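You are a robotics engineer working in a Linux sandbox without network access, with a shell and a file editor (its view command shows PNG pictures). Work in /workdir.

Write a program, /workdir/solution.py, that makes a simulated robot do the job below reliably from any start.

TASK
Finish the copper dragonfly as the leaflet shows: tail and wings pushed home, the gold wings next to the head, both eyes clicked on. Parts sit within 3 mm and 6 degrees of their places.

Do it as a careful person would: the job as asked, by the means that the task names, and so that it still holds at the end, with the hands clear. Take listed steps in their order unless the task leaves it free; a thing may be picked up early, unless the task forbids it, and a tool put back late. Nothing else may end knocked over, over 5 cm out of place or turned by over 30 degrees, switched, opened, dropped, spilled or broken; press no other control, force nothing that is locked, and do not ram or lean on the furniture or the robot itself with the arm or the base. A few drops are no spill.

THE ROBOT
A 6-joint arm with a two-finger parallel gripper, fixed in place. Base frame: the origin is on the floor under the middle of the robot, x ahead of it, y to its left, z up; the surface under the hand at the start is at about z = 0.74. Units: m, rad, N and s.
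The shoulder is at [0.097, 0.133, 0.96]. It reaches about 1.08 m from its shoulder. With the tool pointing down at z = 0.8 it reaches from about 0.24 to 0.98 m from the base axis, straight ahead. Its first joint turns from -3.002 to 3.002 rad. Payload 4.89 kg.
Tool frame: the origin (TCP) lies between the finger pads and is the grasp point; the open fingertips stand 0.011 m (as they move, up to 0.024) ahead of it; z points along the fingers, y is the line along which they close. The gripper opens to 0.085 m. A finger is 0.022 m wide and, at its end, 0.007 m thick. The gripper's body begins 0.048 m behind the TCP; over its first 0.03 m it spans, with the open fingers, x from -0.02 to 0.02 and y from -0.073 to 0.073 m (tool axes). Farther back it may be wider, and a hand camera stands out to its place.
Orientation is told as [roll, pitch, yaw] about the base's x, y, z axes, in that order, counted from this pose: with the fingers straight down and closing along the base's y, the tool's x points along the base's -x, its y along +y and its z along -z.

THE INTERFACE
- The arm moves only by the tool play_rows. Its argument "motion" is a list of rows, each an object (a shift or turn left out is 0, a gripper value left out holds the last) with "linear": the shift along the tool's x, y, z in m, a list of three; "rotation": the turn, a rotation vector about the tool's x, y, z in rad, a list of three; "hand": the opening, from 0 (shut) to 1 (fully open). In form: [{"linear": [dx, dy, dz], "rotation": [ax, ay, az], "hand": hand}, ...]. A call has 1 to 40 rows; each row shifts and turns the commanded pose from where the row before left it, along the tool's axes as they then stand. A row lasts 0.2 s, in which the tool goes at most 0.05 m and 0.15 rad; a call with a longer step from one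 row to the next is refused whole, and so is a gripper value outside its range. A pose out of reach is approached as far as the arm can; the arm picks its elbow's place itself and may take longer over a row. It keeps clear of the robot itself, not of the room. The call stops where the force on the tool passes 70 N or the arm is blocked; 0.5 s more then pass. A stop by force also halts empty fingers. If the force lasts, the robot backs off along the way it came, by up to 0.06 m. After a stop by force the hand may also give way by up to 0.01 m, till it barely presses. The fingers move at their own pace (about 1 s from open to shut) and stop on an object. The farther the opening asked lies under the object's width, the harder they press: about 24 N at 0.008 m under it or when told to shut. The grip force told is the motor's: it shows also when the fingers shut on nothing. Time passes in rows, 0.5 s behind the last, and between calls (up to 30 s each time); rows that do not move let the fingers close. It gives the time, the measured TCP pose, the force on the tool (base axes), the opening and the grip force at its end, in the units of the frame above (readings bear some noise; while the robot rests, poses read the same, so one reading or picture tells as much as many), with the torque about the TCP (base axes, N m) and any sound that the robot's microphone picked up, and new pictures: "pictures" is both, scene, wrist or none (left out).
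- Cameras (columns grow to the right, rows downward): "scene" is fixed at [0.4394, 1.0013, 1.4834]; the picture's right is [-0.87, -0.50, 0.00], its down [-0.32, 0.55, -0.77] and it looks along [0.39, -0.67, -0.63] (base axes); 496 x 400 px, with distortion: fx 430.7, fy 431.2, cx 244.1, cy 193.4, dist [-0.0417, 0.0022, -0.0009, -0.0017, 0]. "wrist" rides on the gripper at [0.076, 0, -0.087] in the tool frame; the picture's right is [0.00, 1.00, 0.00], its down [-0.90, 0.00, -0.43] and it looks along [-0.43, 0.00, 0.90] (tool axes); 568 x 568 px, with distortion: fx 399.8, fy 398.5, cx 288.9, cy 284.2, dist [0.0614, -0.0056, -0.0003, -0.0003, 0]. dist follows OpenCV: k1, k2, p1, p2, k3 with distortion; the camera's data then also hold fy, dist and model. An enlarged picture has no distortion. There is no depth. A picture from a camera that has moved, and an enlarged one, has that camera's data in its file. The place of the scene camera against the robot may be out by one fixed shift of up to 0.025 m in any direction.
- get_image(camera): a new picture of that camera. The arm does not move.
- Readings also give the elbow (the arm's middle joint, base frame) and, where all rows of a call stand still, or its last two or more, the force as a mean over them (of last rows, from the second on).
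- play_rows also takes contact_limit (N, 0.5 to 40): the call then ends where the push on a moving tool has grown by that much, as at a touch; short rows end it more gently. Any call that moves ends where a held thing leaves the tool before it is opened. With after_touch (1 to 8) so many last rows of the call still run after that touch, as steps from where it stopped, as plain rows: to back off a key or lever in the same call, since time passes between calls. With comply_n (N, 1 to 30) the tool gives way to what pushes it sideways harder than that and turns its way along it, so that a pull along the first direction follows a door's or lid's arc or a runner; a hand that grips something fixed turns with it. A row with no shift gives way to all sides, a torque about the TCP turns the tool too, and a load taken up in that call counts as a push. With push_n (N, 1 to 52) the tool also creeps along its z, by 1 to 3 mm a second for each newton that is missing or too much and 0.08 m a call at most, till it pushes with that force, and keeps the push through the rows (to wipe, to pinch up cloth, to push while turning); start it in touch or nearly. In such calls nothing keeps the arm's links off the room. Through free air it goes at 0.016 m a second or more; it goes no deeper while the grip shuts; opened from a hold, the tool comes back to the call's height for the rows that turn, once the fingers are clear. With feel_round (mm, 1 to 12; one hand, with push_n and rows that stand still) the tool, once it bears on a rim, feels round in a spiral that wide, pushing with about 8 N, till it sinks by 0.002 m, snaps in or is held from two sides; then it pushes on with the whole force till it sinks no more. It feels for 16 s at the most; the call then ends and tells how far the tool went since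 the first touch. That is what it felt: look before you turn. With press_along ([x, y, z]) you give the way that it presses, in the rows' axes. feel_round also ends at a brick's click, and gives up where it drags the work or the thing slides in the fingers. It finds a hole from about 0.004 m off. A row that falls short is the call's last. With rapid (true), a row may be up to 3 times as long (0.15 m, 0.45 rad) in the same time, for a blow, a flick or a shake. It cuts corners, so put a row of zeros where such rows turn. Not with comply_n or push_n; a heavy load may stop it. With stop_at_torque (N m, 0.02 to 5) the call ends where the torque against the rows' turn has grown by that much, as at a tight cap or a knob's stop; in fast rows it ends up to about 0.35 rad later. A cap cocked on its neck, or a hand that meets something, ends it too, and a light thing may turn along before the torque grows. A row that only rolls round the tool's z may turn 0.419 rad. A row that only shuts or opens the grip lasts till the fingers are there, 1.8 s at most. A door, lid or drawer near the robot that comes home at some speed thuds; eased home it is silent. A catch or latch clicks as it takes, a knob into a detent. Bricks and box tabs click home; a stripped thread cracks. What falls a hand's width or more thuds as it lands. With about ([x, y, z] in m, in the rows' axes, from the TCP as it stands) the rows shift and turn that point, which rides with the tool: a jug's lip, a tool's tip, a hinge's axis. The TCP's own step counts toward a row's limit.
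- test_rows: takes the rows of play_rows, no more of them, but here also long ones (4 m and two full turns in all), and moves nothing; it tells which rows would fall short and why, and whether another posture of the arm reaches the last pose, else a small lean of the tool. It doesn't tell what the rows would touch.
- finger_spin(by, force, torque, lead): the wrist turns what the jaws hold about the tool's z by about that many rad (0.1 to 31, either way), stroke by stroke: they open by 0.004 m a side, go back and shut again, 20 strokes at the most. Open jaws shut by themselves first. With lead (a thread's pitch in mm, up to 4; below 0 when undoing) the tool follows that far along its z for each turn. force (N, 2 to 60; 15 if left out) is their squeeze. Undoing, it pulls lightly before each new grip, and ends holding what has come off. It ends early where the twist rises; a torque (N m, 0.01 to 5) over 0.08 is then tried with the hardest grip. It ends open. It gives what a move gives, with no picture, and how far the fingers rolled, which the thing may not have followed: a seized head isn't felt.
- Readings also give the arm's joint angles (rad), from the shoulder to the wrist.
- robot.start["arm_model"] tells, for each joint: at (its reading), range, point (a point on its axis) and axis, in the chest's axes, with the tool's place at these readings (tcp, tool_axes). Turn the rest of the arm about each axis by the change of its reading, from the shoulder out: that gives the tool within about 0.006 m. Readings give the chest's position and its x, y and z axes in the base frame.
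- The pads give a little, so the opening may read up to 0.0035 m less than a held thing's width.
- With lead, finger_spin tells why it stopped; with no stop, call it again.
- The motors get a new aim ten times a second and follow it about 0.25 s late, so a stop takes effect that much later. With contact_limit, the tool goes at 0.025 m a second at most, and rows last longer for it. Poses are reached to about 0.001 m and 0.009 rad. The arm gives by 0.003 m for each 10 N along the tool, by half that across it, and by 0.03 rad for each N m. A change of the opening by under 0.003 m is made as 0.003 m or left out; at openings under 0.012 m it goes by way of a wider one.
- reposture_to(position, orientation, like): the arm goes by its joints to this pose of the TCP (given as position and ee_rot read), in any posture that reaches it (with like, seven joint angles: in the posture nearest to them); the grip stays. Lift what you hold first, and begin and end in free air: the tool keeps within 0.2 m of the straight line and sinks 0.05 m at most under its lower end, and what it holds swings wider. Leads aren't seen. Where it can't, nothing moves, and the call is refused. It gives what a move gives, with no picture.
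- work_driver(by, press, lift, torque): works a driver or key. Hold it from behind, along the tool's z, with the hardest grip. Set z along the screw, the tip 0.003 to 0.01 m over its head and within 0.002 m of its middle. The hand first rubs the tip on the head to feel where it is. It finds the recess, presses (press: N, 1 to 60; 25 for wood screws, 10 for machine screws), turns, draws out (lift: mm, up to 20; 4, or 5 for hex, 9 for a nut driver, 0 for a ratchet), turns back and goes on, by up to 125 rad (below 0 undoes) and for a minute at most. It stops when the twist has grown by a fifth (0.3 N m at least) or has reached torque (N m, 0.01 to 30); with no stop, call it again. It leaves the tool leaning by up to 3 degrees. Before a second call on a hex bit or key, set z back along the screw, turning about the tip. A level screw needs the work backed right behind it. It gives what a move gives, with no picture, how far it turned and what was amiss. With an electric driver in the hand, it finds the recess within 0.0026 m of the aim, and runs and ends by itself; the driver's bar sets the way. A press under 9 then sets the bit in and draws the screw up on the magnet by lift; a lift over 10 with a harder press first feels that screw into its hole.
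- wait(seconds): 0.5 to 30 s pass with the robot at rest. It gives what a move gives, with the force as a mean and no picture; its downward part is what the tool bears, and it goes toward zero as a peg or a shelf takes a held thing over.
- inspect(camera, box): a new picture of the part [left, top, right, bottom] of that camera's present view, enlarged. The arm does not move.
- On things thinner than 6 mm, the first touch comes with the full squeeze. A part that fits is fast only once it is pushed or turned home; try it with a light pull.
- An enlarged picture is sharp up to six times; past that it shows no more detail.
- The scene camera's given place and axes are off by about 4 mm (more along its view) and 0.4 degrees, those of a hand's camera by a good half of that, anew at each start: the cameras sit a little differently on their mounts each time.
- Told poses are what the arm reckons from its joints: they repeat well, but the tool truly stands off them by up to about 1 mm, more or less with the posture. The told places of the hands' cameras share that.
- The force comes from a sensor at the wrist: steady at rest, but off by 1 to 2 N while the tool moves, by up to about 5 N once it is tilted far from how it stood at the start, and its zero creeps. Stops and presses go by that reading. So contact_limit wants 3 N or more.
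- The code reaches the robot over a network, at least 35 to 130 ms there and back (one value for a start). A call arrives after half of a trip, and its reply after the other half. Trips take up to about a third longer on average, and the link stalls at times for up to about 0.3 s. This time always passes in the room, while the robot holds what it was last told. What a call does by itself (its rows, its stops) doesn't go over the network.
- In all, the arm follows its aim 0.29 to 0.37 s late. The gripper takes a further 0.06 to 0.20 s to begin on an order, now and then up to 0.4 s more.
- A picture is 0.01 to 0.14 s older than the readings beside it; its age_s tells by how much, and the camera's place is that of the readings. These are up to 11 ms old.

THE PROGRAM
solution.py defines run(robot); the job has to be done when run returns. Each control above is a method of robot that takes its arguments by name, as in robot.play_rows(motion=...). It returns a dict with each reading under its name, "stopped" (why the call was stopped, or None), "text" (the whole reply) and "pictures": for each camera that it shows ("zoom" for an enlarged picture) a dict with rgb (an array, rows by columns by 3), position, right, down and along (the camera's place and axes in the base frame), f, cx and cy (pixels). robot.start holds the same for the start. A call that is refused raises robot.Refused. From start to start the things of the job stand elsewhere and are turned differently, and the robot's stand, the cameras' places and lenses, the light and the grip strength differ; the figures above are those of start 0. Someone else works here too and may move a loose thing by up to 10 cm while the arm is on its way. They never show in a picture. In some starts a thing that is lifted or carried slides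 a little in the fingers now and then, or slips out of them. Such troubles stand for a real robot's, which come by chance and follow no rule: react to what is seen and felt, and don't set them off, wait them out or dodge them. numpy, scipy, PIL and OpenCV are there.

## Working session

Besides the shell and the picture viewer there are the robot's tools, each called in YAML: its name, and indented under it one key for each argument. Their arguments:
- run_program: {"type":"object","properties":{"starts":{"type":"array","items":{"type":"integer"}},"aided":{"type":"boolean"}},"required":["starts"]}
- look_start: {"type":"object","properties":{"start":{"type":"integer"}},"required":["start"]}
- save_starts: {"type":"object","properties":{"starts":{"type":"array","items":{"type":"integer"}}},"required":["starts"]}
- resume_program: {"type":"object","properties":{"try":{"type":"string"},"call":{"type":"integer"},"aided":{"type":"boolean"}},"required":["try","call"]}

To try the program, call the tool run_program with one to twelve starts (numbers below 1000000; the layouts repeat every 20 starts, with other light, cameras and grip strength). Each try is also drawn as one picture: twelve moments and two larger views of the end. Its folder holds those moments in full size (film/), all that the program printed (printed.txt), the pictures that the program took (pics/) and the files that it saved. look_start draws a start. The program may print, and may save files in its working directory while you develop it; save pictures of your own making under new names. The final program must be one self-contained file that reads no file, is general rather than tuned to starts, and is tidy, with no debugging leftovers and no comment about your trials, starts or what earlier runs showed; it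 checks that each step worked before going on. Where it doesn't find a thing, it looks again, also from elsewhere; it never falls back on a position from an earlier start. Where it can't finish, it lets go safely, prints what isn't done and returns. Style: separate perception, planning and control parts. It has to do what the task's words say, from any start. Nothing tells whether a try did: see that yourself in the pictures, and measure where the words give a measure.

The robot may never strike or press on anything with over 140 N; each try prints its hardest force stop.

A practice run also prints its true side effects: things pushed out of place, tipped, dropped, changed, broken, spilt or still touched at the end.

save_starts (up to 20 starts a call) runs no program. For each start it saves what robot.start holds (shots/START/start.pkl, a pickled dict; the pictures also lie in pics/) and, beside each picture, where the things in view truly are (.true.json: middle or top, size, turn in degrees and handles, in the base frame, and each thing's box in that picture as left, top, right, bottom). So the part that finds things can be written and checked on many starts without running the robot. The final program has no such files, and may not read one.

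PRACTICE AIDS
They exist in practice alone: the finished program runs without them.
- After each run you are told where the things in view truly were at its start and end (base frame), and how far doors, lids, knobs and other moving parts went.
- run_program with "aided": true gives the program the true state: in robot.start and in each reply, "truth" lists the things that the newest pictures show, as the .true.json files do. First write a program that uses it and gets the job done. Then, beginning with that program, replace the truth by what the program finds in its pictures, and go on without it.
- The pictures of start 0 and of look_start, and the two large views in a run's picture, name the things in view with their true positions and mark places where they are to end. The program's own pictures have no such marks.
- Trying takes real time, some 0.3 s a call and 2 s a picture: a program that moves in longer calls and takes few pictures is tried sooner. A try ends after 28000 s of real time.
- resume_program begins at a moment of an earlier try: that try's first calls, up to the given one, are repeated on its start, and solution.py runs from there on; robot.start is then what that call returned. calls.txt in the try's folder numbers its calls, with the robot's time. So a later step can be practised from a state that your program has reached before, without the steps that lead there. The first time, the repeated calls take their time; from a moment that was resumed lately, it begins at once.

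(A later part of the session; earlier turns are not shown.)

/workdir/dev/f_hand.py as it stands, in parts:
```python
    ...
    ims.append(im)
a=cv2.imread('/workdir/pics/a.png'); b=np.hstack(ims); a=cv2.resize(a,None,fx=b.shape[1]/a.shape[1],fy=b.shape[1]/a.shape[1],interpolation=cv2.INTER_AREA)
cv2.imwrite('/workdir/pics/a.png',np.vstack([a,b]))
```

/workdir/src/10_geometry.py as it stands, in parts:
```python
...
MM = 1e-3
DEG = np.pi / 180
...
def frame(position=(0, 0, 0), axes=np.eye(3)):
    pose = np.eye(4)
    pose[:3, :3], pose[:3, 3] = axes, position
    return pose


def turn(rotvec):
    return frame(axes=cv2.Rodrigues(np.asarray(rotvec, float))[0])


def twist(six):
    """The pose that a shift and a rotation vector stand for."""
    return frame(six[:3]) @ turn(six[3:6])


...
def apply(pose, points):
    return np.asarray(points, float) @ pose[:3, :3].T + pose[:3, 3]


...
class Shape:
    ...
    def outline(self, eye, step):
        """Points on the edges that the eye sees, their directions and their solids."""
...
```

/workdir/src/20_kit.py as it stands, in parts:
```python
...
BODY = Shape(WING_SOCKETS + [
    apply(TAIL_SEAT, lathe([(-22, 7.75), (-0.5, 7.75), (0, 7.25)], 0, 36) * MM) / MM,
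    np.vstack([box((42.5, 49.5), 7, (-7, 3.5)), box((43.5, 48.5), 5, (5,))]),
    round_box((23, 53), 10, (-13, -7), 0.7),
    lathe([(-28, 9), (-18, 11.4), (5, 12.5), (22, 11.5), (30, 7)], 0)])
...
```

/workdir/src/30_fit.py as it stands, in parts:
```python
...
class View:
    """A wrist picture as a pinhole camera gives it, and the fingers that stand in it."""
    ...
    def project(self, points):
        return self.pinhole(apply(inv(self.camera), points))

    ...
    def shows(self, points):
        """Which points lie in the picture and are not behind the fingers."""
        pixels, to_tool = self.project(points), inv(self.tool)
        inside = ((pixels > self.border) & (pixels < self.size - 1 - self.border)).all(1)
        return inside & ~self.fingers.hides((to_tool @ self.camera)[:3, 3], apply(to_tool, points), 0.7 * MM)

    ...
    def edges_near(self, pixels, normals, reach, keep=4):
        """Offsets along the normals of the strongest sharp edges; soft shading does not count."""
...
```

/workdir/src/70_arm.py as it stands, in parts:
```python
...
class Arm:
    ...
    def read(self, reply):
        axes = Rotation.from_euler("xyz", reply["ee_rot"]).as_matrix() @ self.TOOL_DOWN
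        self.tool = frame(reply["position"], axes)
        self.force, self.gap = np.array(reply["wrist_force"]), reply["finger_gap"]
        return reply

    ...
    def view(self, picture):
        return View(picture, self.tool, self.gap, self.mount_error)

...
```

run_program:
  starts: [0]
  aided: true

```text
start 0: the program ran to its end; ended at 43 s after 30 calls; force stops 0; side effects: none; picture: runs/007_start0/film.png
truly, at the start (base frame, m): dragonfly body middle [0.787, 0.286, 0.817], turned -178.0 degrees; narrow gold wing middle [0.734, 0.567, 0.774], turned 71.0 degrees; narrow gold wing middle [0.74, -0.013, 0.774], turned -55.0 degrees; broad green wing middle [0.812, 0.532, 0.774], turned 71.0 degrees; broad green wing middle [0.806, 0.042, 0.774], turned -55.0 degrees; jointed tail middle [0.877, 0.088, 0.774], turned -55.0 degrees; dragonfly head middle [0.874, 0.38, 0.754], turned -180.0 degrees; bead eye middle [0.684, 0.275, 0.748], turned 151.0 degrees; bead eye middle [0.651, 0.22, 0.748], turned 22.0 degrees; tail board middle [0.805, 0.038, 0.757], turned -55.0 degrees
truly, at the end (base frame, m): dragonfly body middle [0.787, 0.286, 0.817], turned -178.0 degrees; narrow gold wing middle [0.734, 0.567, 0.774], turned 71.0 degrees; narrow gold wing middle [0.74, -0.013, 0.774], turned -55.0 degrees; broad green wing middle [0.812, 0.532, 0.774], turned 71.0 degrees; broad green wing middle [0.806, 0.042, 0.774], turned -55.0 degrees; jointed tail middle [0.877, 0.088, 0.774], turned -55.0 degrees; bead eye middle [0.684, 0.275, 0.748], turned 151.0 degrees; bead eye middle [0.651, 0.22, 0.748], turned 22.0 degrees; head board middle [0.81, 0.535, 0.756], turned -109.0 degrees; dragonfly leaflet middle [1.082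, 0.578, 0.873], turned -91.0 degrees
[-0.27119646  0.14655923  1.55732159  1.70388082  1.57079633 -0.27119646] [-0.271, 0.147, 0.0, 1.559, 1.703, 1.571, -0.272] 2.220446049250313e-16
```

run_program:
  starts: [1,2,3,4,5,6,7,8,9,10]
  aided: true

```text
start 1: the program ran to its end; ended at 46 s after 30 calls; force stops 0; side effects: none; picture: runs/008_start1/film.png
truly, at the start (base frame, m): dragonfly body middle [0.807, -0.029, 0.817], turned -160.0 degrees; narrow gold wing middle [0.611, 0.284, 0.774], turned 117.0 degrees; narrow gold wing middle [0.632, -0.252, 0.774], turned -102.0 degrees; broad green wing middle [0.69, 0.316, 0.774], turned 117.0 degrees; broad green wing middle [0.717, -0.263, 0.774], turned -102.0 degrees; jointed tail middle [0.799, -0.284, 0.774], turned -102.0 degrees; dragonfly head middle [0.846, 0.262, 0.752], turned -136.0 degrees; bead eye middle [0.517, 0.172, 0.748], turned 165.0 degrees; bead eye middle [0.574, -0.101, 0.748], turned 65.0 degrees; tail board middle [0.714, -0.265, 0.757], turned -102.0 degrees
truly, at the end (base frame, m): dragonfly body middle [0.807, -0.029, 0.817], turned -160.0 degrees; narrow gold wing middle [0.611, 0.284, 0.774], turned 117.0 degrees; narrow gold wing middle [0.632, -0.252, 0.774], turned -102.0 degrees; broad green wing middle [0.69, 0.316, 0.774], turned 117.0 degrees; broad green wing middle [0.717, -0.263, 0.774], turned -102.0 degrees; jointed tail middle [0.799, -0.284, 0.774], turned -102.0 degrees; dragonfly head middle [0.846, 0.262, 0.752], turned -136.0 degrees; bead eye middle [0.517, 0.172, 0.748], turned 165.0 degrees; bead eye middle [0.574, -0.101, 0.748], turned 65.0 degrees; head board middle [0.687, 0.317, 0.756], turned -63.0 degrees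; dragonfly leaflet middle [0.998, 0.313, 0.873], turned -79.0 degrees
[-0.82070929  0.1813479   1.68277892  1.86276342  1.57225959 -0.82070829] [-0.82, 0.182, 0.0, 1.682, 1.862, 1.573, -0.82] 1.5916087892087205e-16

start 2: the program ran to its end; ended at 45 s after 30 calls; force stops 0; side effects: none; picture: runs/008_start2/film.png
truly, at the start (base frame, m): dragonfly body middle [0.693, 0.253, 0.817], turned -10.0 degrees; narrow gold wing middle [0.554, 0.491, 0.774], turned 106.0 degrees; narrow gold wing middle [0.666, 0.003, 0.774], turned -72.0 degrees; broad green wing middle [0.638, 0.507, 0.774], turned 106.0 degrees; broad green wing middle [0.745, 0.036, 0.774], turned -72.0 degrees; jointed tail middle [0.826, 0.06, 0.774], turned -72.0 degrees; dragonfly head middle [0.729, 0.363, 0.752], turned 11.0 degrees; bead eye middle [0.487, 0.285, 0.748], turned -7.0 degrees; bead eye middle [0.529, 0.307, 0.748], turned 158.0 degrees
truly, at the end (base frame, m): dragonfly body middle [0.693, 0.253, 0.817], turned -10.0 degrees; narrow gold wing middle [0.554, 0.491, 0.774], turned 106.0 degrees; narrow gold wing middle [0.666, 0.003, 0.774], turned -72.0 degrees; broad green wing middle [0.638, 0.507, 0.774], turned 106.0 degrees; broad green wing middle [0.745, 0.036, 0.774], turned -72.0 degrees; jointed tail middle [0.826, 0.06, 0.774], turned -72.0 degrees; dragonfly head middle [0.729, 0.363, 0.752], turned 11.0 degrees; bead eye middle [0.487, 0.285, 0.748], turned -7.0 degrees; bead eye middle [0.529, 0.307, 0.748], turned 158.0 degrees; head board middle [0.635, 0.509, 0.756], turned -74.0 degrees; dragonfly leaflet middle [0.941, 0.589, 0.873], turned -77.0 degrees
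[ 0.57506642 -0.23317109  1.86426768  1.63109659  1.57079633  0.57506642] [0.574, -0.234, 0.0, 1.864, 1.63, 1.571, 0.574] 1.179908757203676e-16

start 3: the program ran to its end; ended at 42 s after 30 calls; force stops 0; side effects: none; picture: runs/008_start3/film.png
truly, at the start (base frame, m): dragonfly body middle [0.708, 0.15, 0.817], turned 101.0 degrees; narrow gold wing middle [0.536, 0.449, 0.774], turned 78.0 degrees; narrow gold wing middle [0.708, -0.101, 0.774], turned -81.0 degrees; broad green wing middle [0.617, 0.425, 0.774], turned 78.0 degrees; broad green wing middle [0.791, -0.08, 0.774], turned -81.0 degrees; jointed tail middle [0.875, -0.07, 0.774], turned -81.0 degrees; dragonfly head middle [0.693, 0.37, 0.772], turned -102.0 degrees; bead eye middle [0.584, 0.208, 0.748], turned -76.0 degrees; bead eye middle [0.568, 0.137, 0.748], turned 37.0 degrees; tail board middle [0.789, -0.083, 0.757], turned -81.0 degrees
truly, at the end (base frame, m): dragonfly body middle [0.708, 0.15, 0.817], turned 101.0 degrees; narrow gold wing middle [0.536, 0.449, 0.774], turned 78.0 degrees; broad green wing middle [0.617, 0.425, 0.774], turned 78.0 degrees; jointed tail middle [0.875, -0.07, 0.774], turned -81.0 degrees; dragonfly head middle [0.693, 0.37, 0.772], turned -102.0 degrees; bead eye middle [0.584, 0.208, 0.748], turned -76.0 degrees; bead eye middle [0.568, 0.137, 0.748], turned 37.0 degrees; head board middle [0.615, 0.427, 0.756], turned -102.0 degrees; dragonfly leaflet middle [0.947, 0.516, 0.873], turned -82.0 degrees
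[-0.64110479  0.09048105  1.74926566  1.83974671  1.57079633 -0.63910479] [-0.642, 0.091, 0.0, 1.749, 1.838, 1.571, -0.641] 1.3476945387452955e-16

start 4: the program ran to its end; ended at 43 s after 30 calls; force stops 0; side effects: none; picture: runs/008_start4/film.png
truly, at the start (base frame, m): dragonfly body middle [0.756, -0.017, 0.817], turned -107.0 degrees; narrow gold wing middle [0.522, 0.256, 0.774], turned 93.0 degrees; narrow gold wing middle [0.651, -0.217, 0.774], turned -96.0 degrees; broad green wing middle [0.607, 0.252, 0.774], turned 93.0 degrees; broad green wing middle [0.736, -0.219, 0.774], turned -96.0 degrees; jointed tail middle [0.821, -0.23, 0.774], turned -96.0 degrees; dragonfly head middle [0.701, 0.235, 0.772], turned -78.0 degrees; bead eye middle [0.624, -0.066, 0.748], turned 16.0 degrees; bead eye middle [0.569, -0.068, 0.748], turned 30.0 degrees; tail board middle [0.734, -0.221, 0.757], turned -96.0 degrees
truly, at the end (base frame, m): dragonfly body middle [0.756, -0.017, 0.817], turned -107.0 degrees; narrow gold wing middle [0.522, 0.256, 0.774], turned 93.0 degrees; broad green wing middle [0.607, 0.252, 0.774], turned 93.0 degrees; broad green wing middle [0.736, -0.219, 0.774], turned -96.0 degrees; dragonfly head middle [0.701, 0.235, 0.772], turned -78.0 degrees; bead eye middle [0.624, -0.066, 0.748], turned 16.0 degrees; bead eye middle [0.569, -0.068, 0.748], turned 30.0 degrees; head board middle [0.605, 0.255, 0.756], turned -87.0 degrees; dragonfly leaflet middle [0.895, 0.345, 0.873], turned -88.0 degrees
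[-0.56186183  0.09874735  1.82762501  1.92637236  1.57079633 -0.56186183] [-0.562, 0.098, 0.0, 1.829, 1.927, 1.571, -0.562] 1.3625983937448374e-16

start 5: the program ran to its end; ended at 45 s after 30 calls; force stops 0; side effects: none; picture: runs/008_start5/film.png
truly, at the start (base frame, m): dragonfly body middle [0.823, 0.071, 0.817], turned -14.0 degrees; narrow gold wing middle [0.595, 0.397, 0.774], turned 112.0 degrees; narrow gold wing middle [0.763, -0.196, 0.774], turned -75.0 degrees; broad green wing middle [0.677, 0.421, 0.774], turned 112.0 degrees; broad green wing middle [0.843, -0.166, 0.774], turned -75.0 degrees; jointed tail middle [0.926, -0.147, 0.774], turned -75.0 degrees; dragonfly head middle [0.885, 0.306, 0.754], turned 94.0 degrees; bead eye middle [0.639, 0.122, 0.748], turned 62.0 degrees; bead eye middle [0.623, -0.024, 0.748], turned 63.0 degrees; tail board middle [0.842, -0.17, 0.757], turned -75.0 degrees
truly, at the end (base frame, m): dragonfly body middle [0.823, 0.071, 0.817], turned -14.0 degrees; narrow gold wing middle [0.595, 0.397, 0.774], turned 112.0 degrees; broad green wing middle [0.677, 0.421, 0.774], turned 112.0 degrees; dragonfly head middle [0.885, 0.306, 0.754], turned 94.0 degrees; bead eye middle [0.639, 0.122, 0.748], turned 62.0 degrees; bead eye middle [0.623, -0.024, 0.748], turned 63.0 degrees; head board middle [0.674, 0.422, 0.756], turned -68.0 degrees; dragonfly leaflet middle [1.017, 0.399, 0.873], turned -88.0 degrees
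[-0.20665606  0.18859488  1.70059149  1.88918637  1.57079633 -0.20665606] [-0.206, 0.188, 0.0, 1.7, 1.888, 1.571, -0.206] 1.3242309795697958e-16

start 6: the program ran to its end; ended at 42 s after 30 calls; force stops 0; side effects: none; picture: runs/008_start6/film.png
truly, at the start (base frame, m): dragonfly body middle [0.843, 0.141, 0.817], turned -3.0 degrees; narrow gold wing middle [0.608, 0.349, 0.774], turned 82.0 degrees; narrow gold wing middle [0.68, -0.079, 0.774], turned -102.0 degrees; broad green wing middle [0.691, 0.33, 0.774], turned 82.0 degrees; broad green wing middle [0.765, -0.089, 0.774], turned -102.0 degrees; jointed tail middle [0.848, -0.109, 0.774], turned -102.0 degrees; dragonfly head middle [0.796, 0.294, 0.772], turned 131.0 degrees; bead eye middle [0.685, 0.154, 0.748], turned 113.0 degrees; bead eye middle [0.608, 0.139, 0.748], turned 16.0 degrees; head board middle [0.689, 0.333, 0.756], turned -98.0 degrees
truly, at the end (base frame, m): dragonfly body middle [0.843, 0.141, 0.817], turned -3.0 degrees; narrow gold wing middle [0.608, 0.349, 0.774], turned 82.0 degrees; narrow gold wing middle [0.68, -0.079, 0.774], turned -102.0 degrees; broad green wing middle [0.691, 0.33, 0.774], turned 82.0 degrees; broad green wing middle [0.765, -0.089, 0.774], turned -102.0 degrees; jointed tail middle [0.848, -0.109, 0.774], turned -102.0 degrees; dragonfly head middle [0.796, 0.294, 0.772], turned 131.0 degrees; bead eye middle [0.685, 0.154, 0.748], turned 113.0 degrees; bead eye middle [0.608, 0.139, 0.748], turned 16.0 degrees; head board middle [0.689, 0.333, 0.756], turned -98.0 degrees; dragonfly leaflet middle [0.978, 0.562, 0.873], turned -89.0 degrees
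[0.40175403 0.15009107 1.50900191 1.66093374 1.57157839 0.40175331] [0.401, 0.15, 0.0, 1.51, 1.662, 1.571, 0.401] 3.5084782301630923e-16

start 7: the program ran to its end; ended at 43 s after 30 calls; force stops 0; side effects: none; picture: runs/008_start7/film.png
truly, at the start (base frame, m): dragonfly body middle [0.878, 0.198, 0.817], turned -157.0 degrees; narrow gold wing middle [0.686, 0.455, 0.774], turned 95.0 degrees; narrow gold wing middle [0.729, -0.013, 0.774], turned -98.0 degrees; broad green wing middle [0.771, 0.456, 0.774], turned 95.0 degrees; broad green wing middle [0.814, -0.017, 0.774], turned -98.0 degrees; jointed tail middle [0.898, -0.032, 0.774], turned -98.0 degrees; dragonfly head middle [0.906, 0.366, 0.754], turned 81.0 degrees; bead eye middle [0.605, 0.209, 0.748], turned -135.0 degrees; bead eye middle [0.726, 0.141, 0.748], turned -99.0 degrees
truly, at the end (base frame, m): dragonfly body middle [0.878, 0.198, 0.817], turned -157.0 degrees; narrow gold wing middle [0.686, 0.455, 0.774], turned 95.0 degrees; narrow gold wing middle [0.729, -0.013, 0.774], turned -98.0 degrees; broad green wing middle [0.771, 0.456, 0.774], turned 95.0 degrees; dragonfly head middle [0.906, 0.366, 0.754], turned 81.0 degrees; bead eye middle [0.605, 0.209, 0.748], turned -135.0 degrees; head board middle [0.768, 0.458, 0.756], turned -85.0 degrees; dragonfly leaflet middle [1.059, 0.589, 0.873], turned -93.0 degrees
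[-0.63315384  0.16330183  1.50532812  1.66862995  1.57079633 -0.63315384] [-0.634, 0.162, 0.0, 1.506, 1.67, 1.571, -0.634] 2.645986543578447e-16

start 8: the program ran to its end; ended at 42 s after 30 calls; force stops 0; side effects: none; picture: runs/008_start8/film.png
truly, at the start (base frame, m): dragonfly body middle [0.718, 0.137, 0.817], turned 98.0 degrees; narrow gold wing middle [0.497, 0.43, 0.774], turned 89.0 degrees; narrow gold wing middle [0.685, -0.088, 0.774], turned -104.0 degrees; broad green wing middle [0.581, 0.421, 0.774], turned 89.0 degrees; broad green wing middle [0.769, -0.102, 0.774], turned -104.0 degrees; jointed tail middle [0.851, -0.125, 0.774], turned -104.0 degrees; dragonfly head middle [0.756, 0.27, 0.754], turned -12.0 degrees; bead eye middle [0.588, 0.114, 0.748], turned -9.0 degrees; bead eye middle [0.493, 0.073, 0.748], turned -151.0 degrees; head board middle [0.579, 0.423, 0.756], turned -91.0 degrees
truly, at the end (base frame, m): dragonfly body middle [0.791, 0.122, 0.817], turned 98.0 degrees; narrow gold wing middle [0.497, 0.43, 0.774], turned 89.0 degrees; narrow gold wing middle [0.685, -0.088, 0.774], turned -104.0 degrees; broad green wing middle [0.581, 0.421, 0.774], turned 89.0 degrees; broad green wing middle [0.769, -0.102, 0.774], turned -104.0 degrees; jointed tail middle [0.851, -0.125, 0.774], turned -104.0 degrees; dragonfly head middle [0.756, 0.27, 0.754], turned -12.0 degrees; bead eye middle [0.588, 0.114, 0.748], turned -9.0 degrees; bead eye middle [0.493, 0.073, 0.748], turned -151.0 degrees; head board middle [0.579, 0.423, 0.756], turned -91.0 degrees
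[ 0.21661421 -0.06290295  1.81764896  1.75474601  1.57079633  0.21661421] [0.216, -0.063, 0.0, 1.819, 1.756, 1.571, 0.216] 1.1102230246251565e-16

start 9: the program ran to its end; ended at 45 s after 30 calls; force stops 0; side effects: none; picture: runs/008_start9/film.png
truly, at the start (base frame, m): dragonfly body middle [0.843, 0.142, 0.817], turned -158.0 degrees; narrow gold wing middle [0.726, 0.37, 0.774], turned 116.0 degrees; narrow gold wing middle [0.721, -0.101, 0.774], turned -104.0 degrees; broad green wing middle [0.806, 0.4, 0.774], turned 116.0 degrees; broad green wing middle [0.806, -0.114, 0.774], turned -104.0 degrees; jointed tail middle [0.888, -0.136, 0.774], turned -104.0 degrees; dragonfly head middle [0.903, 0.327, 0.754], turned 63.0 degrees; bead eye middle [0.7, 0.037, 0.748], turned 103.0 degrees; bead eye middle [0.634, 0.169, 0.748], turned -31.0 degrees; head board middle [0.802, 0.401, 0.756], turned -64.0 degrees
truly, at the end (base frame, m): dragonfly body middle [0.843, 0.142, 0.817], turned -158.0 degrees; narrow gold wing middle [0.726, 0.37, 0.774], turned 116.0 degrees; narrow gold wing middle [0.721, -0.101, 0.774], turned -104.0 degrees; broad green wing middle [0.806, 0.4, 0.774], turned 116.0 degrees; broad green wing middle [0.806, -0.114, 0.774], turned -104.0 degrees; jointed tail middle [0.888, -0.136, 0.774], turned -104.0 degrees; dragonfly head middle [0.903, 0.327, 0.754], turned 63.0 degrees; bead eye middle [0.7, 0.037, 0.748], turned 103.0 degrees; bead eye middle [0.634, 0.169, 0.748], turned -31.0 degrees; head board middle [0.802, 0.401, 0.756], turned -64.0 degrees; dragonfly leaflet middle [1.079, 0.478, 0.873], turned -84.0 degrees
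[0.14238153 0.03680058 1.86514616 1.90223054 1.56881657 0.14238181] [0.143, 0.037, 0.0, 1.864, 1.902, 1.569, 0.141] 1.1535911115245767e-16

start 10: the program ran to its end; ended at 42 s after 30 calls; force stops 0; side effects: none; picture: runs/008_start10/film.png
truly, at the start (base frame, m): dragonfly body middle [0.827, 0.177, 0.817], turned 5.0 degrees; narrow gold wing middle [0.706, 0.368, 0.774], turned 121.0 degrees; narrow gold wing middle [0.666, -0.139, 0.774], turned -55.0 degrees; broad green wing middle [0.783, 0.406, 0.774], turned 121.0 degrees; broad green wing middle [0.732, -0.084, 0.774], turned -55.0 degrees; jointed tail middle [0.803, -0.037, 0.774], turned -55.0 degrees; dragonfly head middle [0.884, 0.379, 0.772], turned 172.0 degrees; bead eye middle [0.661, 0.205, 0.748], turned -135.0 degrees; bead eye middle [0.603, 0.222, 0.748], turned -163.0 degrees; tail board middle [0.731, -0.088, 0.757], turned -55.0 degrees; head board middle [0.779, 0.407, 0.756], turned -59.0 degrees
truly, at the end (base frame, m): dragonfly body middle [0.827, 0.177, 0.817], turned 5.0 degrees; narrow gold wing middle [0.706, 0.368, 0.774], turned 121.0 degrees; narrow gold wing middle [0.666, -0.139, 0.774], turned -55.0 degrees; broad green wing middle [0.783, 0.406, 0.774], turned 121.0 degrees; broad green wing middle [0.732, -0.084, 0.774], turned -55.0 degrees; jointed tail middle [0.803, -0.037, 0.774], turned -55.0 degrees; dragonfly head middle [0.884, 0.379, 0.772], turned 172.0 degrees; bead eye middle [0.661, 0.205, 0.748], turned -135.0 degrees; bead eye middle [0.603, 0.222, 0.748], turned -163.0 degrees; head board middle [0.779, 0.407, 0.756], turned -59.0 degrees; dragonfly leaflet middle [1.085, 0.417, 0.873], turned -86.0 degrees
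[-0.04858175  0.20578233  1.58470271  1.7903959   1.56879831 -0.04458184] [-0.049, 0.206, 0.0, 1.585, 1.791, 1.569, -0.045] 2.220446049250313e-16
```

run_program:
  starts: [11,12,13,14,15,16,17,18,19]
  aided: true

```text
start 11: the program ran to its end; ended at 46 s after 30 calls; force stops 0; side effects: none; picture: runs/009_start11/film.png
truly, at the start (base frame, m): dragonfly body middle [0.707, 0.182, 0.817], turned -114.0 degrees; narrow gold wing middle [0.643, 0.466, 0.774], turned 89.0 degrees; narrow gold wing middle [0.666, -0.128, 0.774], turned -65.0 degrees; broad green wing middle [0.728, 0.457, 0.774], turned 89.0 degrees; broad green wing middle [0.74, -0.085, 0.774], turned -65.0 degrees; jointed tail middle [0.818, -0.051, 0.774], turned -65.0 degrees; dragonfly head middle [0.857, 0.407, 0.754], turned 108.0 degrees; bead eye middle [0.686, 0.304, 0.748], turned 38.0 degrees; bead eye middle [0.588, 0.189, 0.748], turned 29.0 degrees
truly, at the end (base frame, m): dragonfly body middle [0.653, 0.114, 0.817], turned -115.0 degrees; narrow gold wing middle [0.643, 0.466, 0.774], turned 89.0 degrees; narrow gold wing middle [0.666, -0.128, 0.774], turned -65.0 degrees; broad green wing middle [0.728, 0.457, 0.774], turned 89.0 degrees; broad green wing middle [0.74, -0.085, 0.774], turned -65.0 degrees; jointed tail middle [0.818, -0.051, 0.774], turned -65.0 degrees; dragonfly head middle [0.857, 0.407, 0.754], turned 108.0 degrees; bead eye middle [0.686, 0.304, 0.748], turned 38.0 degrees; bead eye middle [0.588, 0.189, 0.748], turned 29.0 degrees; head board middle [0.725, 0.46, 0.756], turned -91.0 degrees; dragonfly leaflet middle [1.03, 0.484, 0.873], turned -87.0 degrees
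[ 0.56710671 -0.24828313  2.00620672  1.7579236   1.57079633  0.56510671] [0.567, -0.248, 0.0, 2.007, 1.758, 1.571, 0.567] 1.1743423603883884e-16

start 12: the program ran to its end; ended at 42 s after 30 calls; force stops 0; side effects: none; picture: runs/009_start12/film.png
truly, at the start (base frame, m): dragonfly body middle [0.658, 0.241, 0.817], turned 142.0 degrees; narrow gold wing middle [0.602, 0.463, 0.774], turned 100.0 degrees; narrow gold wing middle [0.549, -0.002, 0.774], turned -108.0 degrees; broad green wing middle [0.687, 0.471, 0.774], turned 100.0 degrees; broad green wing middle [0.632, -0.021, 0.774], turned -108.0 degrees; jointed tail middle [0.712, -0.049, 0.774], turned -108.0 degrees; dragonfly head middle [0.796, 0.477, 0.772], turned 61.0 degrees; bead eye middle [0.515, 0.343, 0.748], turned -130.0 degrees; bead eye middle [0.521, 0.158, 0.748], turned 79.0 degrees; head board middle [0.685, 0.473, 0.756], turned -80.0 degrees; tail board middle [0.629, -0.022, 0.757], turned -108.0 degrees
truly, at the end (base frame, m): dragonfly body middle [0.658, 0.241, 0.817], turned 142.0 degrees; narrow gold wing middle [0.602, 0.463, 0.774], turned 100.0 degrees; narrow gold wing middle [0.549, -0.002, 0.774], turned -108.0 degrees; broad green wing middle [0.687, 0.471, 0.774], turned 100.0 degrees; broad green wing middle [0.632, -0.021, 0.774], turned -108.0 degrees; jointed tail middle [0.712, -0.049, 0.774], turned -108.0 degrees; dragonfly head middle [0.796, 0.477, 0.772], turned 61.0 degrees; bead eye middle [0.515, 0.343, 0.748], turned -130.0 degrees; bead eye middle [0.521, 0.158, 0.748], turned 79.0 degrees; head board middle [0.685, 0.473, 0.756], turned -80.0 degrees; dragonfly leaflet middle [1.005, 0.418, 0.873], turned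 -77.0 degrees
[ 0.27411747 -0.02249573  1.83714418  1.81464845  1.57079633  0.27411747] [0.274, -0.023, 0.0, 1.838, 1.815, 1.571, 0.274] 2.561252116815056e-16

start 13: the program ran to its end; ended at 42 s after 30 calls; force stops 0; side effects: none; picture: runs/009_start13/film.png
truly, at the start (base frame, m): dragonfly body middle [0.6, 0.14, 0.817], turned -86.0 degrees; narrow gold wing middle [0.476, 0.375, 0.774], turned 83.0 degrees; narrow gold wing middle [0.68, -0.129, 0.774], turned -74.0 degrees; broad green wing middle [0.56, 0.358, 0.774], turned 83.0 degrees; broad green wing middle [0.759, -0.098, 0.774], turned -74.0 degrees; jointed tail middle [0.842, -0.078, 0.774], turned -74.0 degrees; dragonfly head middle [0.649, 0.272, 0.772], turned -84.0 degrees; bead eye middle [0.501, 0.228, 0.748], turned 110.0 degrees; bead eye middle [0.567, -0.03, 0.748], turned 123.0 degrees; tail board middle [0.758, -0.102, 0.757], turned -74.0 degrees
truly, at the end (base frame, m): dragonfly body middle [0.6, 0.14, 0.817], turned -86.0 degrees; narrow gold wing middle [0.476, 0.375, 0.774], turned 83.0 degrees; narrow gold wing middle [0.68, -0.129, 0.774], turned -74.0 degrees; broad green wing middle [0.56, 0.358, 0.774], turned 83.0 degrees; broad green wing middle [0.759, -0.098, 0.774], turned -74.0 degrees; jointed tail middle [0.842, -0.078, 0.774], turned -74.0 degrees; dragonfly head middle [0.649, 0.272, 0.772], turned -84.0 degrees; bead eye middle [0.501, 0.228, 0.748], turned 110.0 degrees; bead eye middle [0.567, -0.03, 0.748], turned 123.0 degrees; head board middle [0.557, 0.36, 0.756], turned -97.0 degrees; dragonfly leaflet middle [0.91, 0.353, 0.873], turned -70.0 degrees
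[-0.19784605  0.10394235  1.55448943  1.65843178  1.57079633 -0.19784605] [-0.197, 0.105, 0.0, 1.553, 1.658, 1.571, -0.199] 2.897865402906245e-16

start 14: the program ran to its end; ended at 41 s after 30 calls; force stops 0; side effects: none; picture: runs/009_start14/film.png
truly, at the start (base frame, m): dragonfly body middle [0.781, 0.137, 0.817], turned 14.0 degrees; narrow gold wing middle [0.608, 0.391, 0.774], turned 104.0 degrees; narrow gold wing middle [0.584, -0.134, 0.774], turned -75.0 degrees; broad green wing middle [0.692, 0.404, 0.774], turned 104.0 degrees; broad green wing middle [0.665, -0.105, 0.774], turned -75.0 degrees; jointed tail middle [0.748, -0.086, 0.774], turned -75.0 degrees; dragonfly head middle [0.754, 0.313, 0.754], turned 42.0 degrees; bead eye middle [0.644, 0.112, 0.748], turned -146.0 degrees; bead eye middle [0.561, 0.25, 0.748], turned 168.0 degrees; head board middle [0.689, 0.406, 0.756], turned -76.0 degrees
truly, at the end (base frame, m): dragonfly body middle [0.781, 0.137, 0.817], turned 14.0 degrees; narrow gold wing middle [0.608, 0.391, 0.774], turned 104.0 degrees; narrow gold wing middle [0.584, -0.134, 0.774], turned -75.0 degrees; broad green wing middle [0.692, 0.404, 0.774], turned 104.0 degrees; broad green wing middle [0.665, -0.105, 0.774], turned -75.0 degrees; jointed tail middle [0.748, -0.086, 0.774], turned -75.0 degrees; dragonfly head middle [0.754, 0.313, 0.754], turned 42.0 degrees; bead eye middle [0.644, 0.112, 0.748], turned -146.0 degrees; bead eye middle [0.561, 0.25, 0.748], turned 168.0 degrees; head board middle [0.689, 0.406, 0.756], turned -76.0 degrees; dragonfly leaflet middle [0.987, 0.542, 0.873], turned -78.0 degrees
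[0.2435034  0.20124328 1.59023212 1.7914754  1.57079633 0.2435034 ] [0.244, 0.201, 0.0, 1.59, 1.791, 1.571, 0.243] 1.0408850868220936e-16

start 15: the program ran to its end; ended at 45 s after 30 calls; force stops 0; side effects: none; picture: runs/009_start15/film.png
truly, at the start (base frame, m): dragonfly body middle [0.913, 0.111, 0.817], turned -162.0 degrees; narrow gold wing middle [0.747, 0.4, 0.774], turned 97.0 degrees; narrow gold wing middle [0.775, -0.176, 0.774], turned -57.0 degrees; broad green wing middle [0.832, 0.403, 0.774], turned 97.0 degrees; broad green wing middle [0.842, -0.123, 0.774], turned -57.0 degrees; jointed tail middle [0.914, -0.078, 0.774], turned -57.0 degrees; dragonfly head middle [0.976, 0.356, 0.752], turned 105.0 degrees; bead eye middle [0.791, 0.149, 0.748], turned 68.0 degrees; bead eye middle [0.701, 0.129, 0.748], turned -72.0 degrees
truly, at the end (base frame, m): dragonfly body middle [0.913, 0.111, 0.817], turned -162.0 degrees; narrow gold wing middle [0.747, 0.4, 0.774], turned 97.0 degrees; narrow gold wing middle [0.775, -0.176, 0.774], turned -57.0 degrees; broad green wing middle [0.832, 0.403, 0.774], turned 97.0 degrees; broad green wing middle [0.842, -0.123, 0.774], turned -57.0 degrees; jointed tail middle [0.914, -0.078, 0.774], turned -57.0 degrees; dragonfly head middle [0.976, 0.356, 0.752], turned 105.0 degrees; bead eye middle [0.791, 0.149, 0.748], turned 68.0 degrees; bead eye middle [0.701, 0.129, 0.748], turned -72.0 degrees; head board middle [0.829, 0.405, 0.756], turned -83.0 degrees; dragonfly leaflet middle [1.155, 0.492, 0.873], turned -81.0 degrees
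[-0.17011069  0.02030253  1.71082759  1.73113012  1.57079633 -0.17011069] [-0.169, 0.021, 0.0, 1.71, 1.731, 1.571, -0.169] 1.3106314012691017e-16

start 16: the program ran to its end; ended at 43 s after 30 calls; force stops 0; side effects: none; picture: runs/009_start16/film.png
truly, at the start (base frame, m): dragonfly body middle [0.633, 0.311, 0.817], turned 87.0 degrees; narrow gold wing middle [0.589, 0.517, 0.774], turned 106.0 degrees; narrow gold wing middle [0.57, -0.057, 0.774], turned -94.0 degrees; broad green wing middle [0.673, 0.533, 0.774], turned 106.0 degrees; broad green wing middle [0.655, -0.056, 0.774], turned -94.0 degrees; jointed tail middle [0.739, -0.065, 0.774], turned -94.0 degrees; dragonfly head middle [0.787, 0.353, 0.754], turned 38.0 degrees; bead eye middle [0.488, 0.227, 0.748], turned 16.0 degrees; bead eye middle [0.624, 0.106, 0.748], turned 15.0 degrees; tail board middle [0.652, -0.059, 0.757], turned -94.0 degrees
truly, at the end (base frame, m): dragonfly body middle [0.633, 0.311, 0.817], turned 87.0 degrees; narrow gold wing middle [0.589, 0.517, 0.774], turned 106.0 degrees; narrow gold wing middle [0.57, -0.057, 0.774], turned -94.0 degrees; broad green wing middle [0.673, 0.533, 0.774], turned 106.0 degrees; broad green wing middle [0.655, -0.056, 0.774], turned -94.0 degrees; jointed tail middle [0.739, -0.065, 0.774], turned -94.0 degrees; dragonfly head middle [0.787, 0.353, 0.754], turned 38.0 degrees; bead eye middle [0.488, 0.227, 0.748], turned 16.0 degrees; bead eye middle [0.624, 0.106, 0.748], turned 15.0 degrees; head board middle [0.67, 0.535, 0.756], turned -74.0 degrees; dragonfly leaflet middle [0.979, 0.542, 0.873], turned -78.0 degrees
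[-0.62266597  0.068324    1.70864526  1.77696926  1.57079633 -0.62266597] [-0.623, 0.068, 0.0, 1.709, 1.777, 1.571, -0.623] 1.3519218652738002e-16

start 17: the program ran to its end; ended at 45 s after 30 calls; force stops 0; side effects: none; picture: runs/009_start17/film.png
truly, at the start (base frame, m): dragonfly body middle [0.9, -0.022, 0.817], turned -99.0 degrees; narrow gold wing middle [0.623, 0.242, 0.774], turned 91.0 degrees; narrow gold wing middle [0.664, -0.251, 0.774], turned -105.0 degrees; broad green wing middle [0.708, 0.236, 0.774], turned 91.0 degrees; broad green wing middle [0.748, -0.266, 0.774], turned -105.0 degrees; jointed tail middle [0.829, -0.29, 0.774], turned -105.0 degrees; dragonfly head middle [0.76, 0.132, 0.752], turned 167.0 degrees; bead eye middle [0.66, -0.007, 0.748], turned 17.0 degrees; bead eye middle [0.654, 0.094, 0.748], turned 38.0 degrees; head board middle [0.705, 0.239, 0.756], turned -89.0 degrees
truly, at the end (base frame, m): dragonfly body middle [0.9, -0.022, 0.817], turned -99.0 degrees; narrow gold wing middle [0.623, 0.242, 0.774], turned 91.0 degrees; narrow gold wing middle [0.664, -0.251, 0.774], turned -105.0 degrees; broad green wing middle [0.708, 0.236, 0.774], turned 91.0 degrees; broad green wing middle [0.748, -0.266, 0.774], turned -105.0 degrees; jointed tail middle [0.829, -0.29, 0.774], turned -105.0 degrees; dragonfly head middle [0.76, 0.132, 0.752], turned 167.0 degrees; bead eye middle [0.66, -0.007, 0.748], turned 17.0 degrees; bead eye middle [0.654, 0.094, 0.748], turned 38.0 degrees; head board middle [0.705, 0.239, 0.756], turned -89.0 degrees; dragonfly leaflet middle [0.98, 0.389, 0.873], turned -84.0 degrees
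[0.43917007 0.05544792 1.66787645 1.72332437 1.57079633 0.43917007] [0.44, 0.056, 0.0, 1.669, 1.724, 1.571, 0.44] 1.0749225402960939e-16

start 18: the program ran to its end; ended at 43 s after 30 calls; force stops 0; side effects: none; picture: runs/009_start18/film.png
truly, at the start (base frame, m): dragonfly body middle [0.96, 0.085, 0.817], turned -142.0 degrees; narrow gold wing middle [0.725, 0.447, 0.774], turned 65.0 degrees; narrow gold wing middle [0.774, -0.137, 0.774], turned -102.0 degrees; broad green wing middle [0.799, 0.405, 0.774], turned 65.0 degrees; broad green wing middle [0.859, -0.147, 0.774], turned -102.0 degrees; jointed tail middle [0.942, -0.166, 0.774], turned -102.0 degrees; dragonfly head middle [0.791, 0.301, 0.754], turned -18.0 degrees; bead eye middle [0.808, 0.117, 0.748], turned 36.0 degrees; bead eye middle [0.726, 0.082, 0.748], turned 30.0 degrees
truly, at the end (base frame, m): dragonfly body middle [0.96, 0.085, 0.817], turned -142.0 degrees; narrow gold wing middle [0.725, 0.447, 0.774], turned 65.0 degrees; narrow gold wing middle [0.774, -0.137, 0.774], turned -102.0 degrees; broad green wing middle [0.799, 0.405, 0.774], turned 65.0 degrees; dragonfly head middle [0.791, 0.301, 0.754], turned -18.0 degrees; bead eye middle [0.726, 0.082, 0.748], turned 30.0 degrees; head board middle [0.797, 0.408, 0.756], turned -115.0 degrees; dragonfly leaflet middle [1.113, 0.488, 0.873], turned -74.0 degrees
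[-0.86435379 -0.30638394  1.95539085  1.64574605  1.57458669 -0.86034761] [-0.864, -0.307, 0.0, 1.955, 1.644, 1.574, -0.86] 2.220446049250313e-16

start 19: the program ran to its end; ended at 42 s after 30 calls; force stops 0; side effects: none; picture: runs/009_start19/film.png
truly, at the start (base frame, m): dragonfly body middle [0.954, 0.17, 0.817], turned 14.0 degrees; narrow gold wing middle [0.658, 0.481, 0.774], turned 60.0 degrees; narrow gold wing middle [0.705, -0.07, 0.774], turned -101.0 degrees; broad green wing middle [0.728, 0.432, 0.774], turned 60.0 degrees; broad green wing middle [0.789, -0.08, 0.774], turned -101.0 degrees; jointed tail middle [0.872, -0.099, 0.774], turned -101.0 degrees; dragonfly head middle [0.923, 0.326, 0.754], turned 95.0 degrees; bead eye middle [0.655, 0.213, 0.748], turned 31.0 degrees; bead eye middle [0.613, 0.238, 0.748], turned -111.0 degrees
truly, at the end (base frame, m): dragonfly body middle [0.954, 0.17, 0.817], turned 14.0 degrees; narrow gold wing middle [0.658, 0.481, 0.774], turned 60.0 degrees; narrow gold wing middle [0.705, -0.07, 0.774], turned -101.0 degrees; broad green wing middle [0.728, 0.432, 0.774], turned 60.0 degrees; bead eye middle [0.655, 0.213, 0.748], turned 31.0 degrees; bead eye middle [0.613, 0.238, 0.748], turned -111.0 degrees; head board middle [0.727, 0.435, 0.756], turned -120.0 degrees; dragonfly leaflet middle [1.112, 0.511, 0.873], turned -76.0 degrees
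[0.7053413  0.151633   1.52067577 1.67230877 1.57079633 0.7053413 ] [0.705, 0.152, 0.0, 1.52, 1.672, 1.571, 0.705] 2.220446049250313e-16
```

```bash
cd /workdir; ls runs
```

```text
002_start1
003_start0
004_start0
004_start2
005_start0
006_start0
007_start0
008_start1
008_start10
008_start2
008_start3
008_start4
008_start5
008_start6
008_start7
008_start8
008_start9
009_start11
009_start12
009_start13
009_start14
009_start15
009_start16
009_start17
009_start18
009_start19
```

```bash
cd /workdir
cat > dev/off.py <<'EOF'
import glob,pickle,sys,time
for _f in sorted(glob.glob('/workdir/src/*.py')): exec(compile(open(_f).read(),_f,'exec'))
np.set_printoptions(precision=2,suppress=True,linewidth=200)
def load(i):
    f=[g for g in glob.glob(f'/workdir/runs/00[789]_start{i}/data.pkl')][0]
    return pickle.load(open(f,'rb'))
def start(i): return pickle.load(open(f'/workdir/shots/{i}/start.pkl','rb'))
def mont(ims,nc,out='/workdir/pics/a.png',s=1):
    ims=list(ims)
    while len(ims)%nc: ims.append(0*ims[0])
    im=np.vstack([np.hstack(ims[i:i+nc]) for i in range(0,len(ims),nc)])
    cv2.imwrite(out,cv2.resize(im,None,fx=s,fy=s,interpolation=cv2.INTER_AREA)[:,:,::-1])
def overlay(view,items,text=''):
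    im=view.rgb.copy()
    for shape,pose in items:
        _,px,n=view.outline(shape,pose)
        if len(px):
            ok=np.abs(view.edges_near(px,n,4)).min(1)<1.3
            for q,o in zip(px,ok): cv2.circle(im,tuple(np.round(q*16).astype(int)),22,(0,255,255) if o else (255,0,0),-1,cv2.LINE_AA,4)
    cv2.putText(im,text,(5,25),0,0.8,(255,0,255),2)
    return im
EOF
cat > dev/t1.py <<'EOF'
exec(open('/workdir/dev/off.py').read())
ims=[]; S={}
for i in range(20):
    T,log=load(i); vs=[View(p,t,g,np.eye(4)) for tag,p,t,g in log[:3]]
    if i in (1,7,10,11,15,17): ims+= [v.rgb[:380] for v in vs]
    tab=np.median(np.vstack([v.rgb[150:330].reshape(-1,3) for v in vs]),0)
    def col(P,r=2):
        best=None
        for v in vs:
            q=v.project(P)
            if v.shows(P[None])[0] and (best is None or abs(q[0]-284)<best[0]): best=(abs(q[0]-284),v,q)
        if best is None: return None
        _,v,q=best; u,w=q.round().astype(int); return np.median(v.rgb[w-r:w+r+1,u-r:u+r+1].reshape(-1,3),0)
    for t in T:
        P=frame(t['centre'])@turn(Z*t['yaw']*DEG); n=t['name'].split()[-2] if 'wing' in t['name'] else t['name'].split()[-1]
        pts={'body':[('stone',(.06,.045,-.033)),('stone',(-.06,-.045,-.033)),('thorax',(0,0,.07)),('table',(.12,0,-.077)),('table',(-.12,0,-.077)),('shade',(-.09,0,-.077)),('shade',(.09,0,-.077))],'gold':[('gold',(.02,.007,0)),('gold',(-.04,0,0))],'green':[('green',(.02,.01,0)),('green',(-.035,0,0))],'board':[('wood',(.05,.045,0)),('wood',(-.05,-.045,0)),('wood',(0,-.035,0)),('wood',(0,.035,0))],'leaflet':[('paper',(.2,-.01,0))]}.get(n,[(n,(0,0,0))])
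        for k,q in pts:
            if n=='body' and i in (8,11): continue
            c=col(apply(P,q))
            if c is not None:
                l=np.log((c+8)/(tab+8)); S.setdefault(k,[]).append([l[0]-l[1],l[1]-l[2],l.mean()])
    print(tab,end=' ')
print()
for k,v in S.items(): print(k.ljust(7),*[np.percentile(np.array(v)[:,j],[0,5,50,95,100]) for j in range(3)])
mont(ims,3,s=.7)
EOF
python3 dev/t1.py
```

```text
[110. 119. 105.] [67. 71. 60.] [80. 84. 72.] [90. 96. 83.] [110. 118. 109.] [81. 90. 77.] [81. 87. 73.] [84. 86. 70.] [82. 89. 76.] [87. 90. 76.] [90. 98. 82.] [77. 84. 72.] [82. 87. 79.] [94. 99. 83.] [77. 83. 73.] [ 93. 102.  88.] [80. 84. 74.] [76. 83. 76.] [91. 95. 78.] [ 98. 106.  89.] 
stone   [0.03 0.05 0.06 0.14 0.26] [0.03 0.03 0.07 0.19 0.56] [-0.16  0.1   0.44  0.56  0.64]
thorax  [0.28 0.32 0.41 0.42 0.43] [0.26 0.3  0.36 0.4  0.42] [-0.22 -0.2  -0.02  0.51  0.69]
table   [-0.03 -0.02 -0.    0.05  0.39] [-0.1  -0.08 -0.03  0.11  0.36] [-0.54 -0.33 -0.07  0.02  0.18]
shade   [-0.04 -0.03  0.01  0.27  0.4 ] [-0.07 -0.06 -0.02  0.39  0.58] [-0.78 -0.59 -0.2   0.31  0.62]
gold    [0.26 0.33 0.36 0.38 0.38] [0.53 0.65 0.82 0.9  0.93] [-0.28 -0.16  0.02  0.18  0.21]
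green   [-0.45 -0.44 -0.39 -0.29 -0.12] [0.16 0.17 0.21 0.25 0.27] [-0.19 -0.11  0.06  0.19  0.23]
tail    [0.26 0.29 0.37 0.42 0.44] [0.25 0.27 0.33 0.42 0.43] [-0.37 -0.22  0.01  0.49  0.52]
head    [0.3  0.39 0.41 0.44 0.46] [0.29 0.32 0.37 0.4  0.4 ] [-0.15 -0.14 -0.01  0.08  0.32]
eye     [-0.53 -0.5  -0.39 -0.24 -0.09] [-0.61 -0.58 -0.52 -0.37 -0.32] [-0.46 -0.29 -0.    0.38  0.46]
wood    [0.1  0.16 0.18 0.21 0.22] [0.26 0.27 0.33 0.38 0.4 ] [-0.42 -0.    0.3   0.49  0.56]
paper   [0.04 0.05 0.06 0.07 0.07] [-0.11 -0.02  0.03  0.08  0.09] [0.69 0.72 0.85 0.99 1.02]
```

View /workdir/pics/a.png

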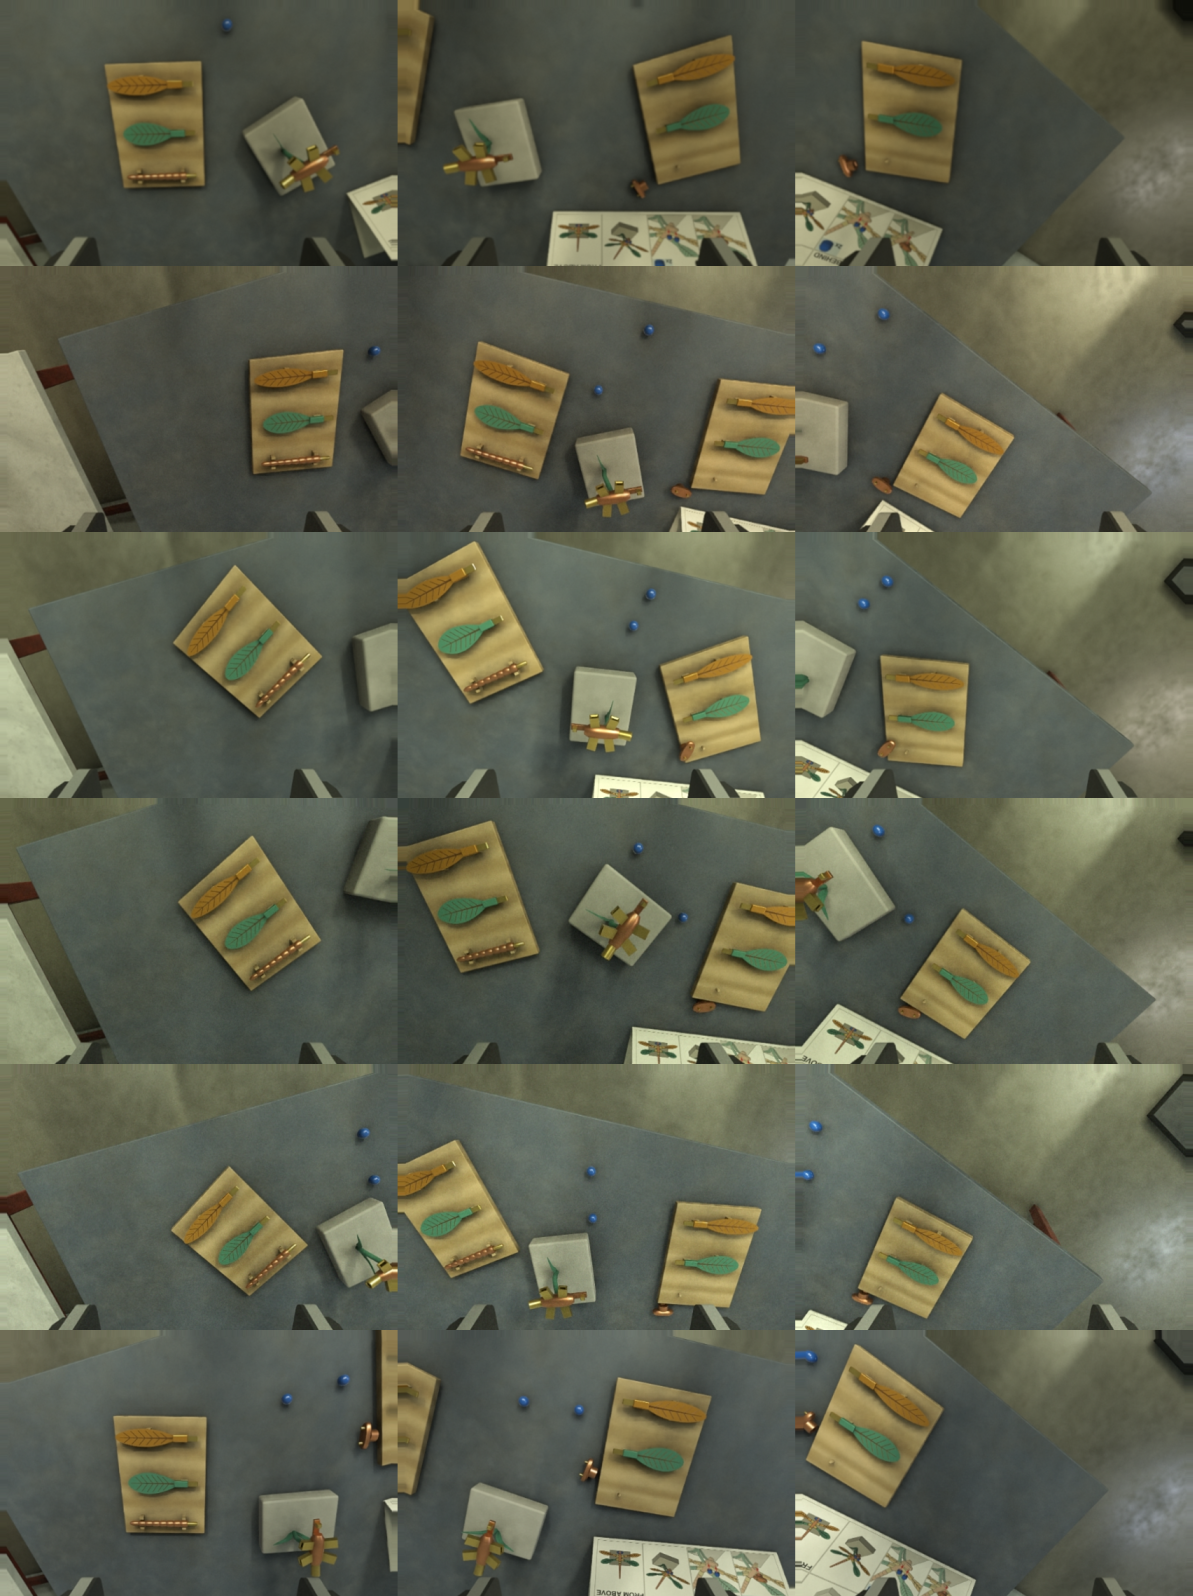

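```bash
cd /workdir && cat > dev/t2.py <<'EOF'
exec(open('/workdir/dev/off.py').read())
# rectified boards with grid, to read off the posts
ims=[]
cal=twist(np.array([-1.685,1.848,-0.442,-1.486,1.266,-4.312])*1e-3)
def rect(f,B,z):
    d=pickle.load(open(f,'rb')); v=View(list(d['rep']['pictures'].values())[0],frame(d['p'],d['R']),0.085,cal); s=2.4
    u,w=np.meshgrid(np.arange(-100,100,1/s),np.arange(130,-130,-1/s)); P=np.dstack([u*MM,w*MM,0*u+z]); q=v.project(apply(B,P)).astype(np.float32)
    im=cv2.remap(v.rgb,q,None,cv2.INTER_LINEAR)
    for k in range(-100,100,20): cv2.line(im,(int((k+100)*s),0),(int((k+100)*s),999),(255,0,0) if k==0 else (0,100,255),1)
    for k in range(-120,130,20): cv2.line(im,(0,int((130-k)*s)),(999,int((130-k)*s)),(255,0,0) if k==0 else (0,100,255),1)
    ims.append(im)
HB=frame((0.81,0.535,0.74))@turn(Z*-109*DEG); TB=frame((0.8045,0.0387,0.74))@turn(Z*-55*DEG)
rect('/workdir/runs/006_start0/pad100.pkl',HB,0.018)
rect('/workdir/runs/004_start0/w0_side.pkl',TB,0.018)
rect('/workdir/runs/004_start0/w2_all.pkl',TB,0.034)
mont(ims,3)
EOF
python3 dev/t2.py
```

```text
(no output)
```

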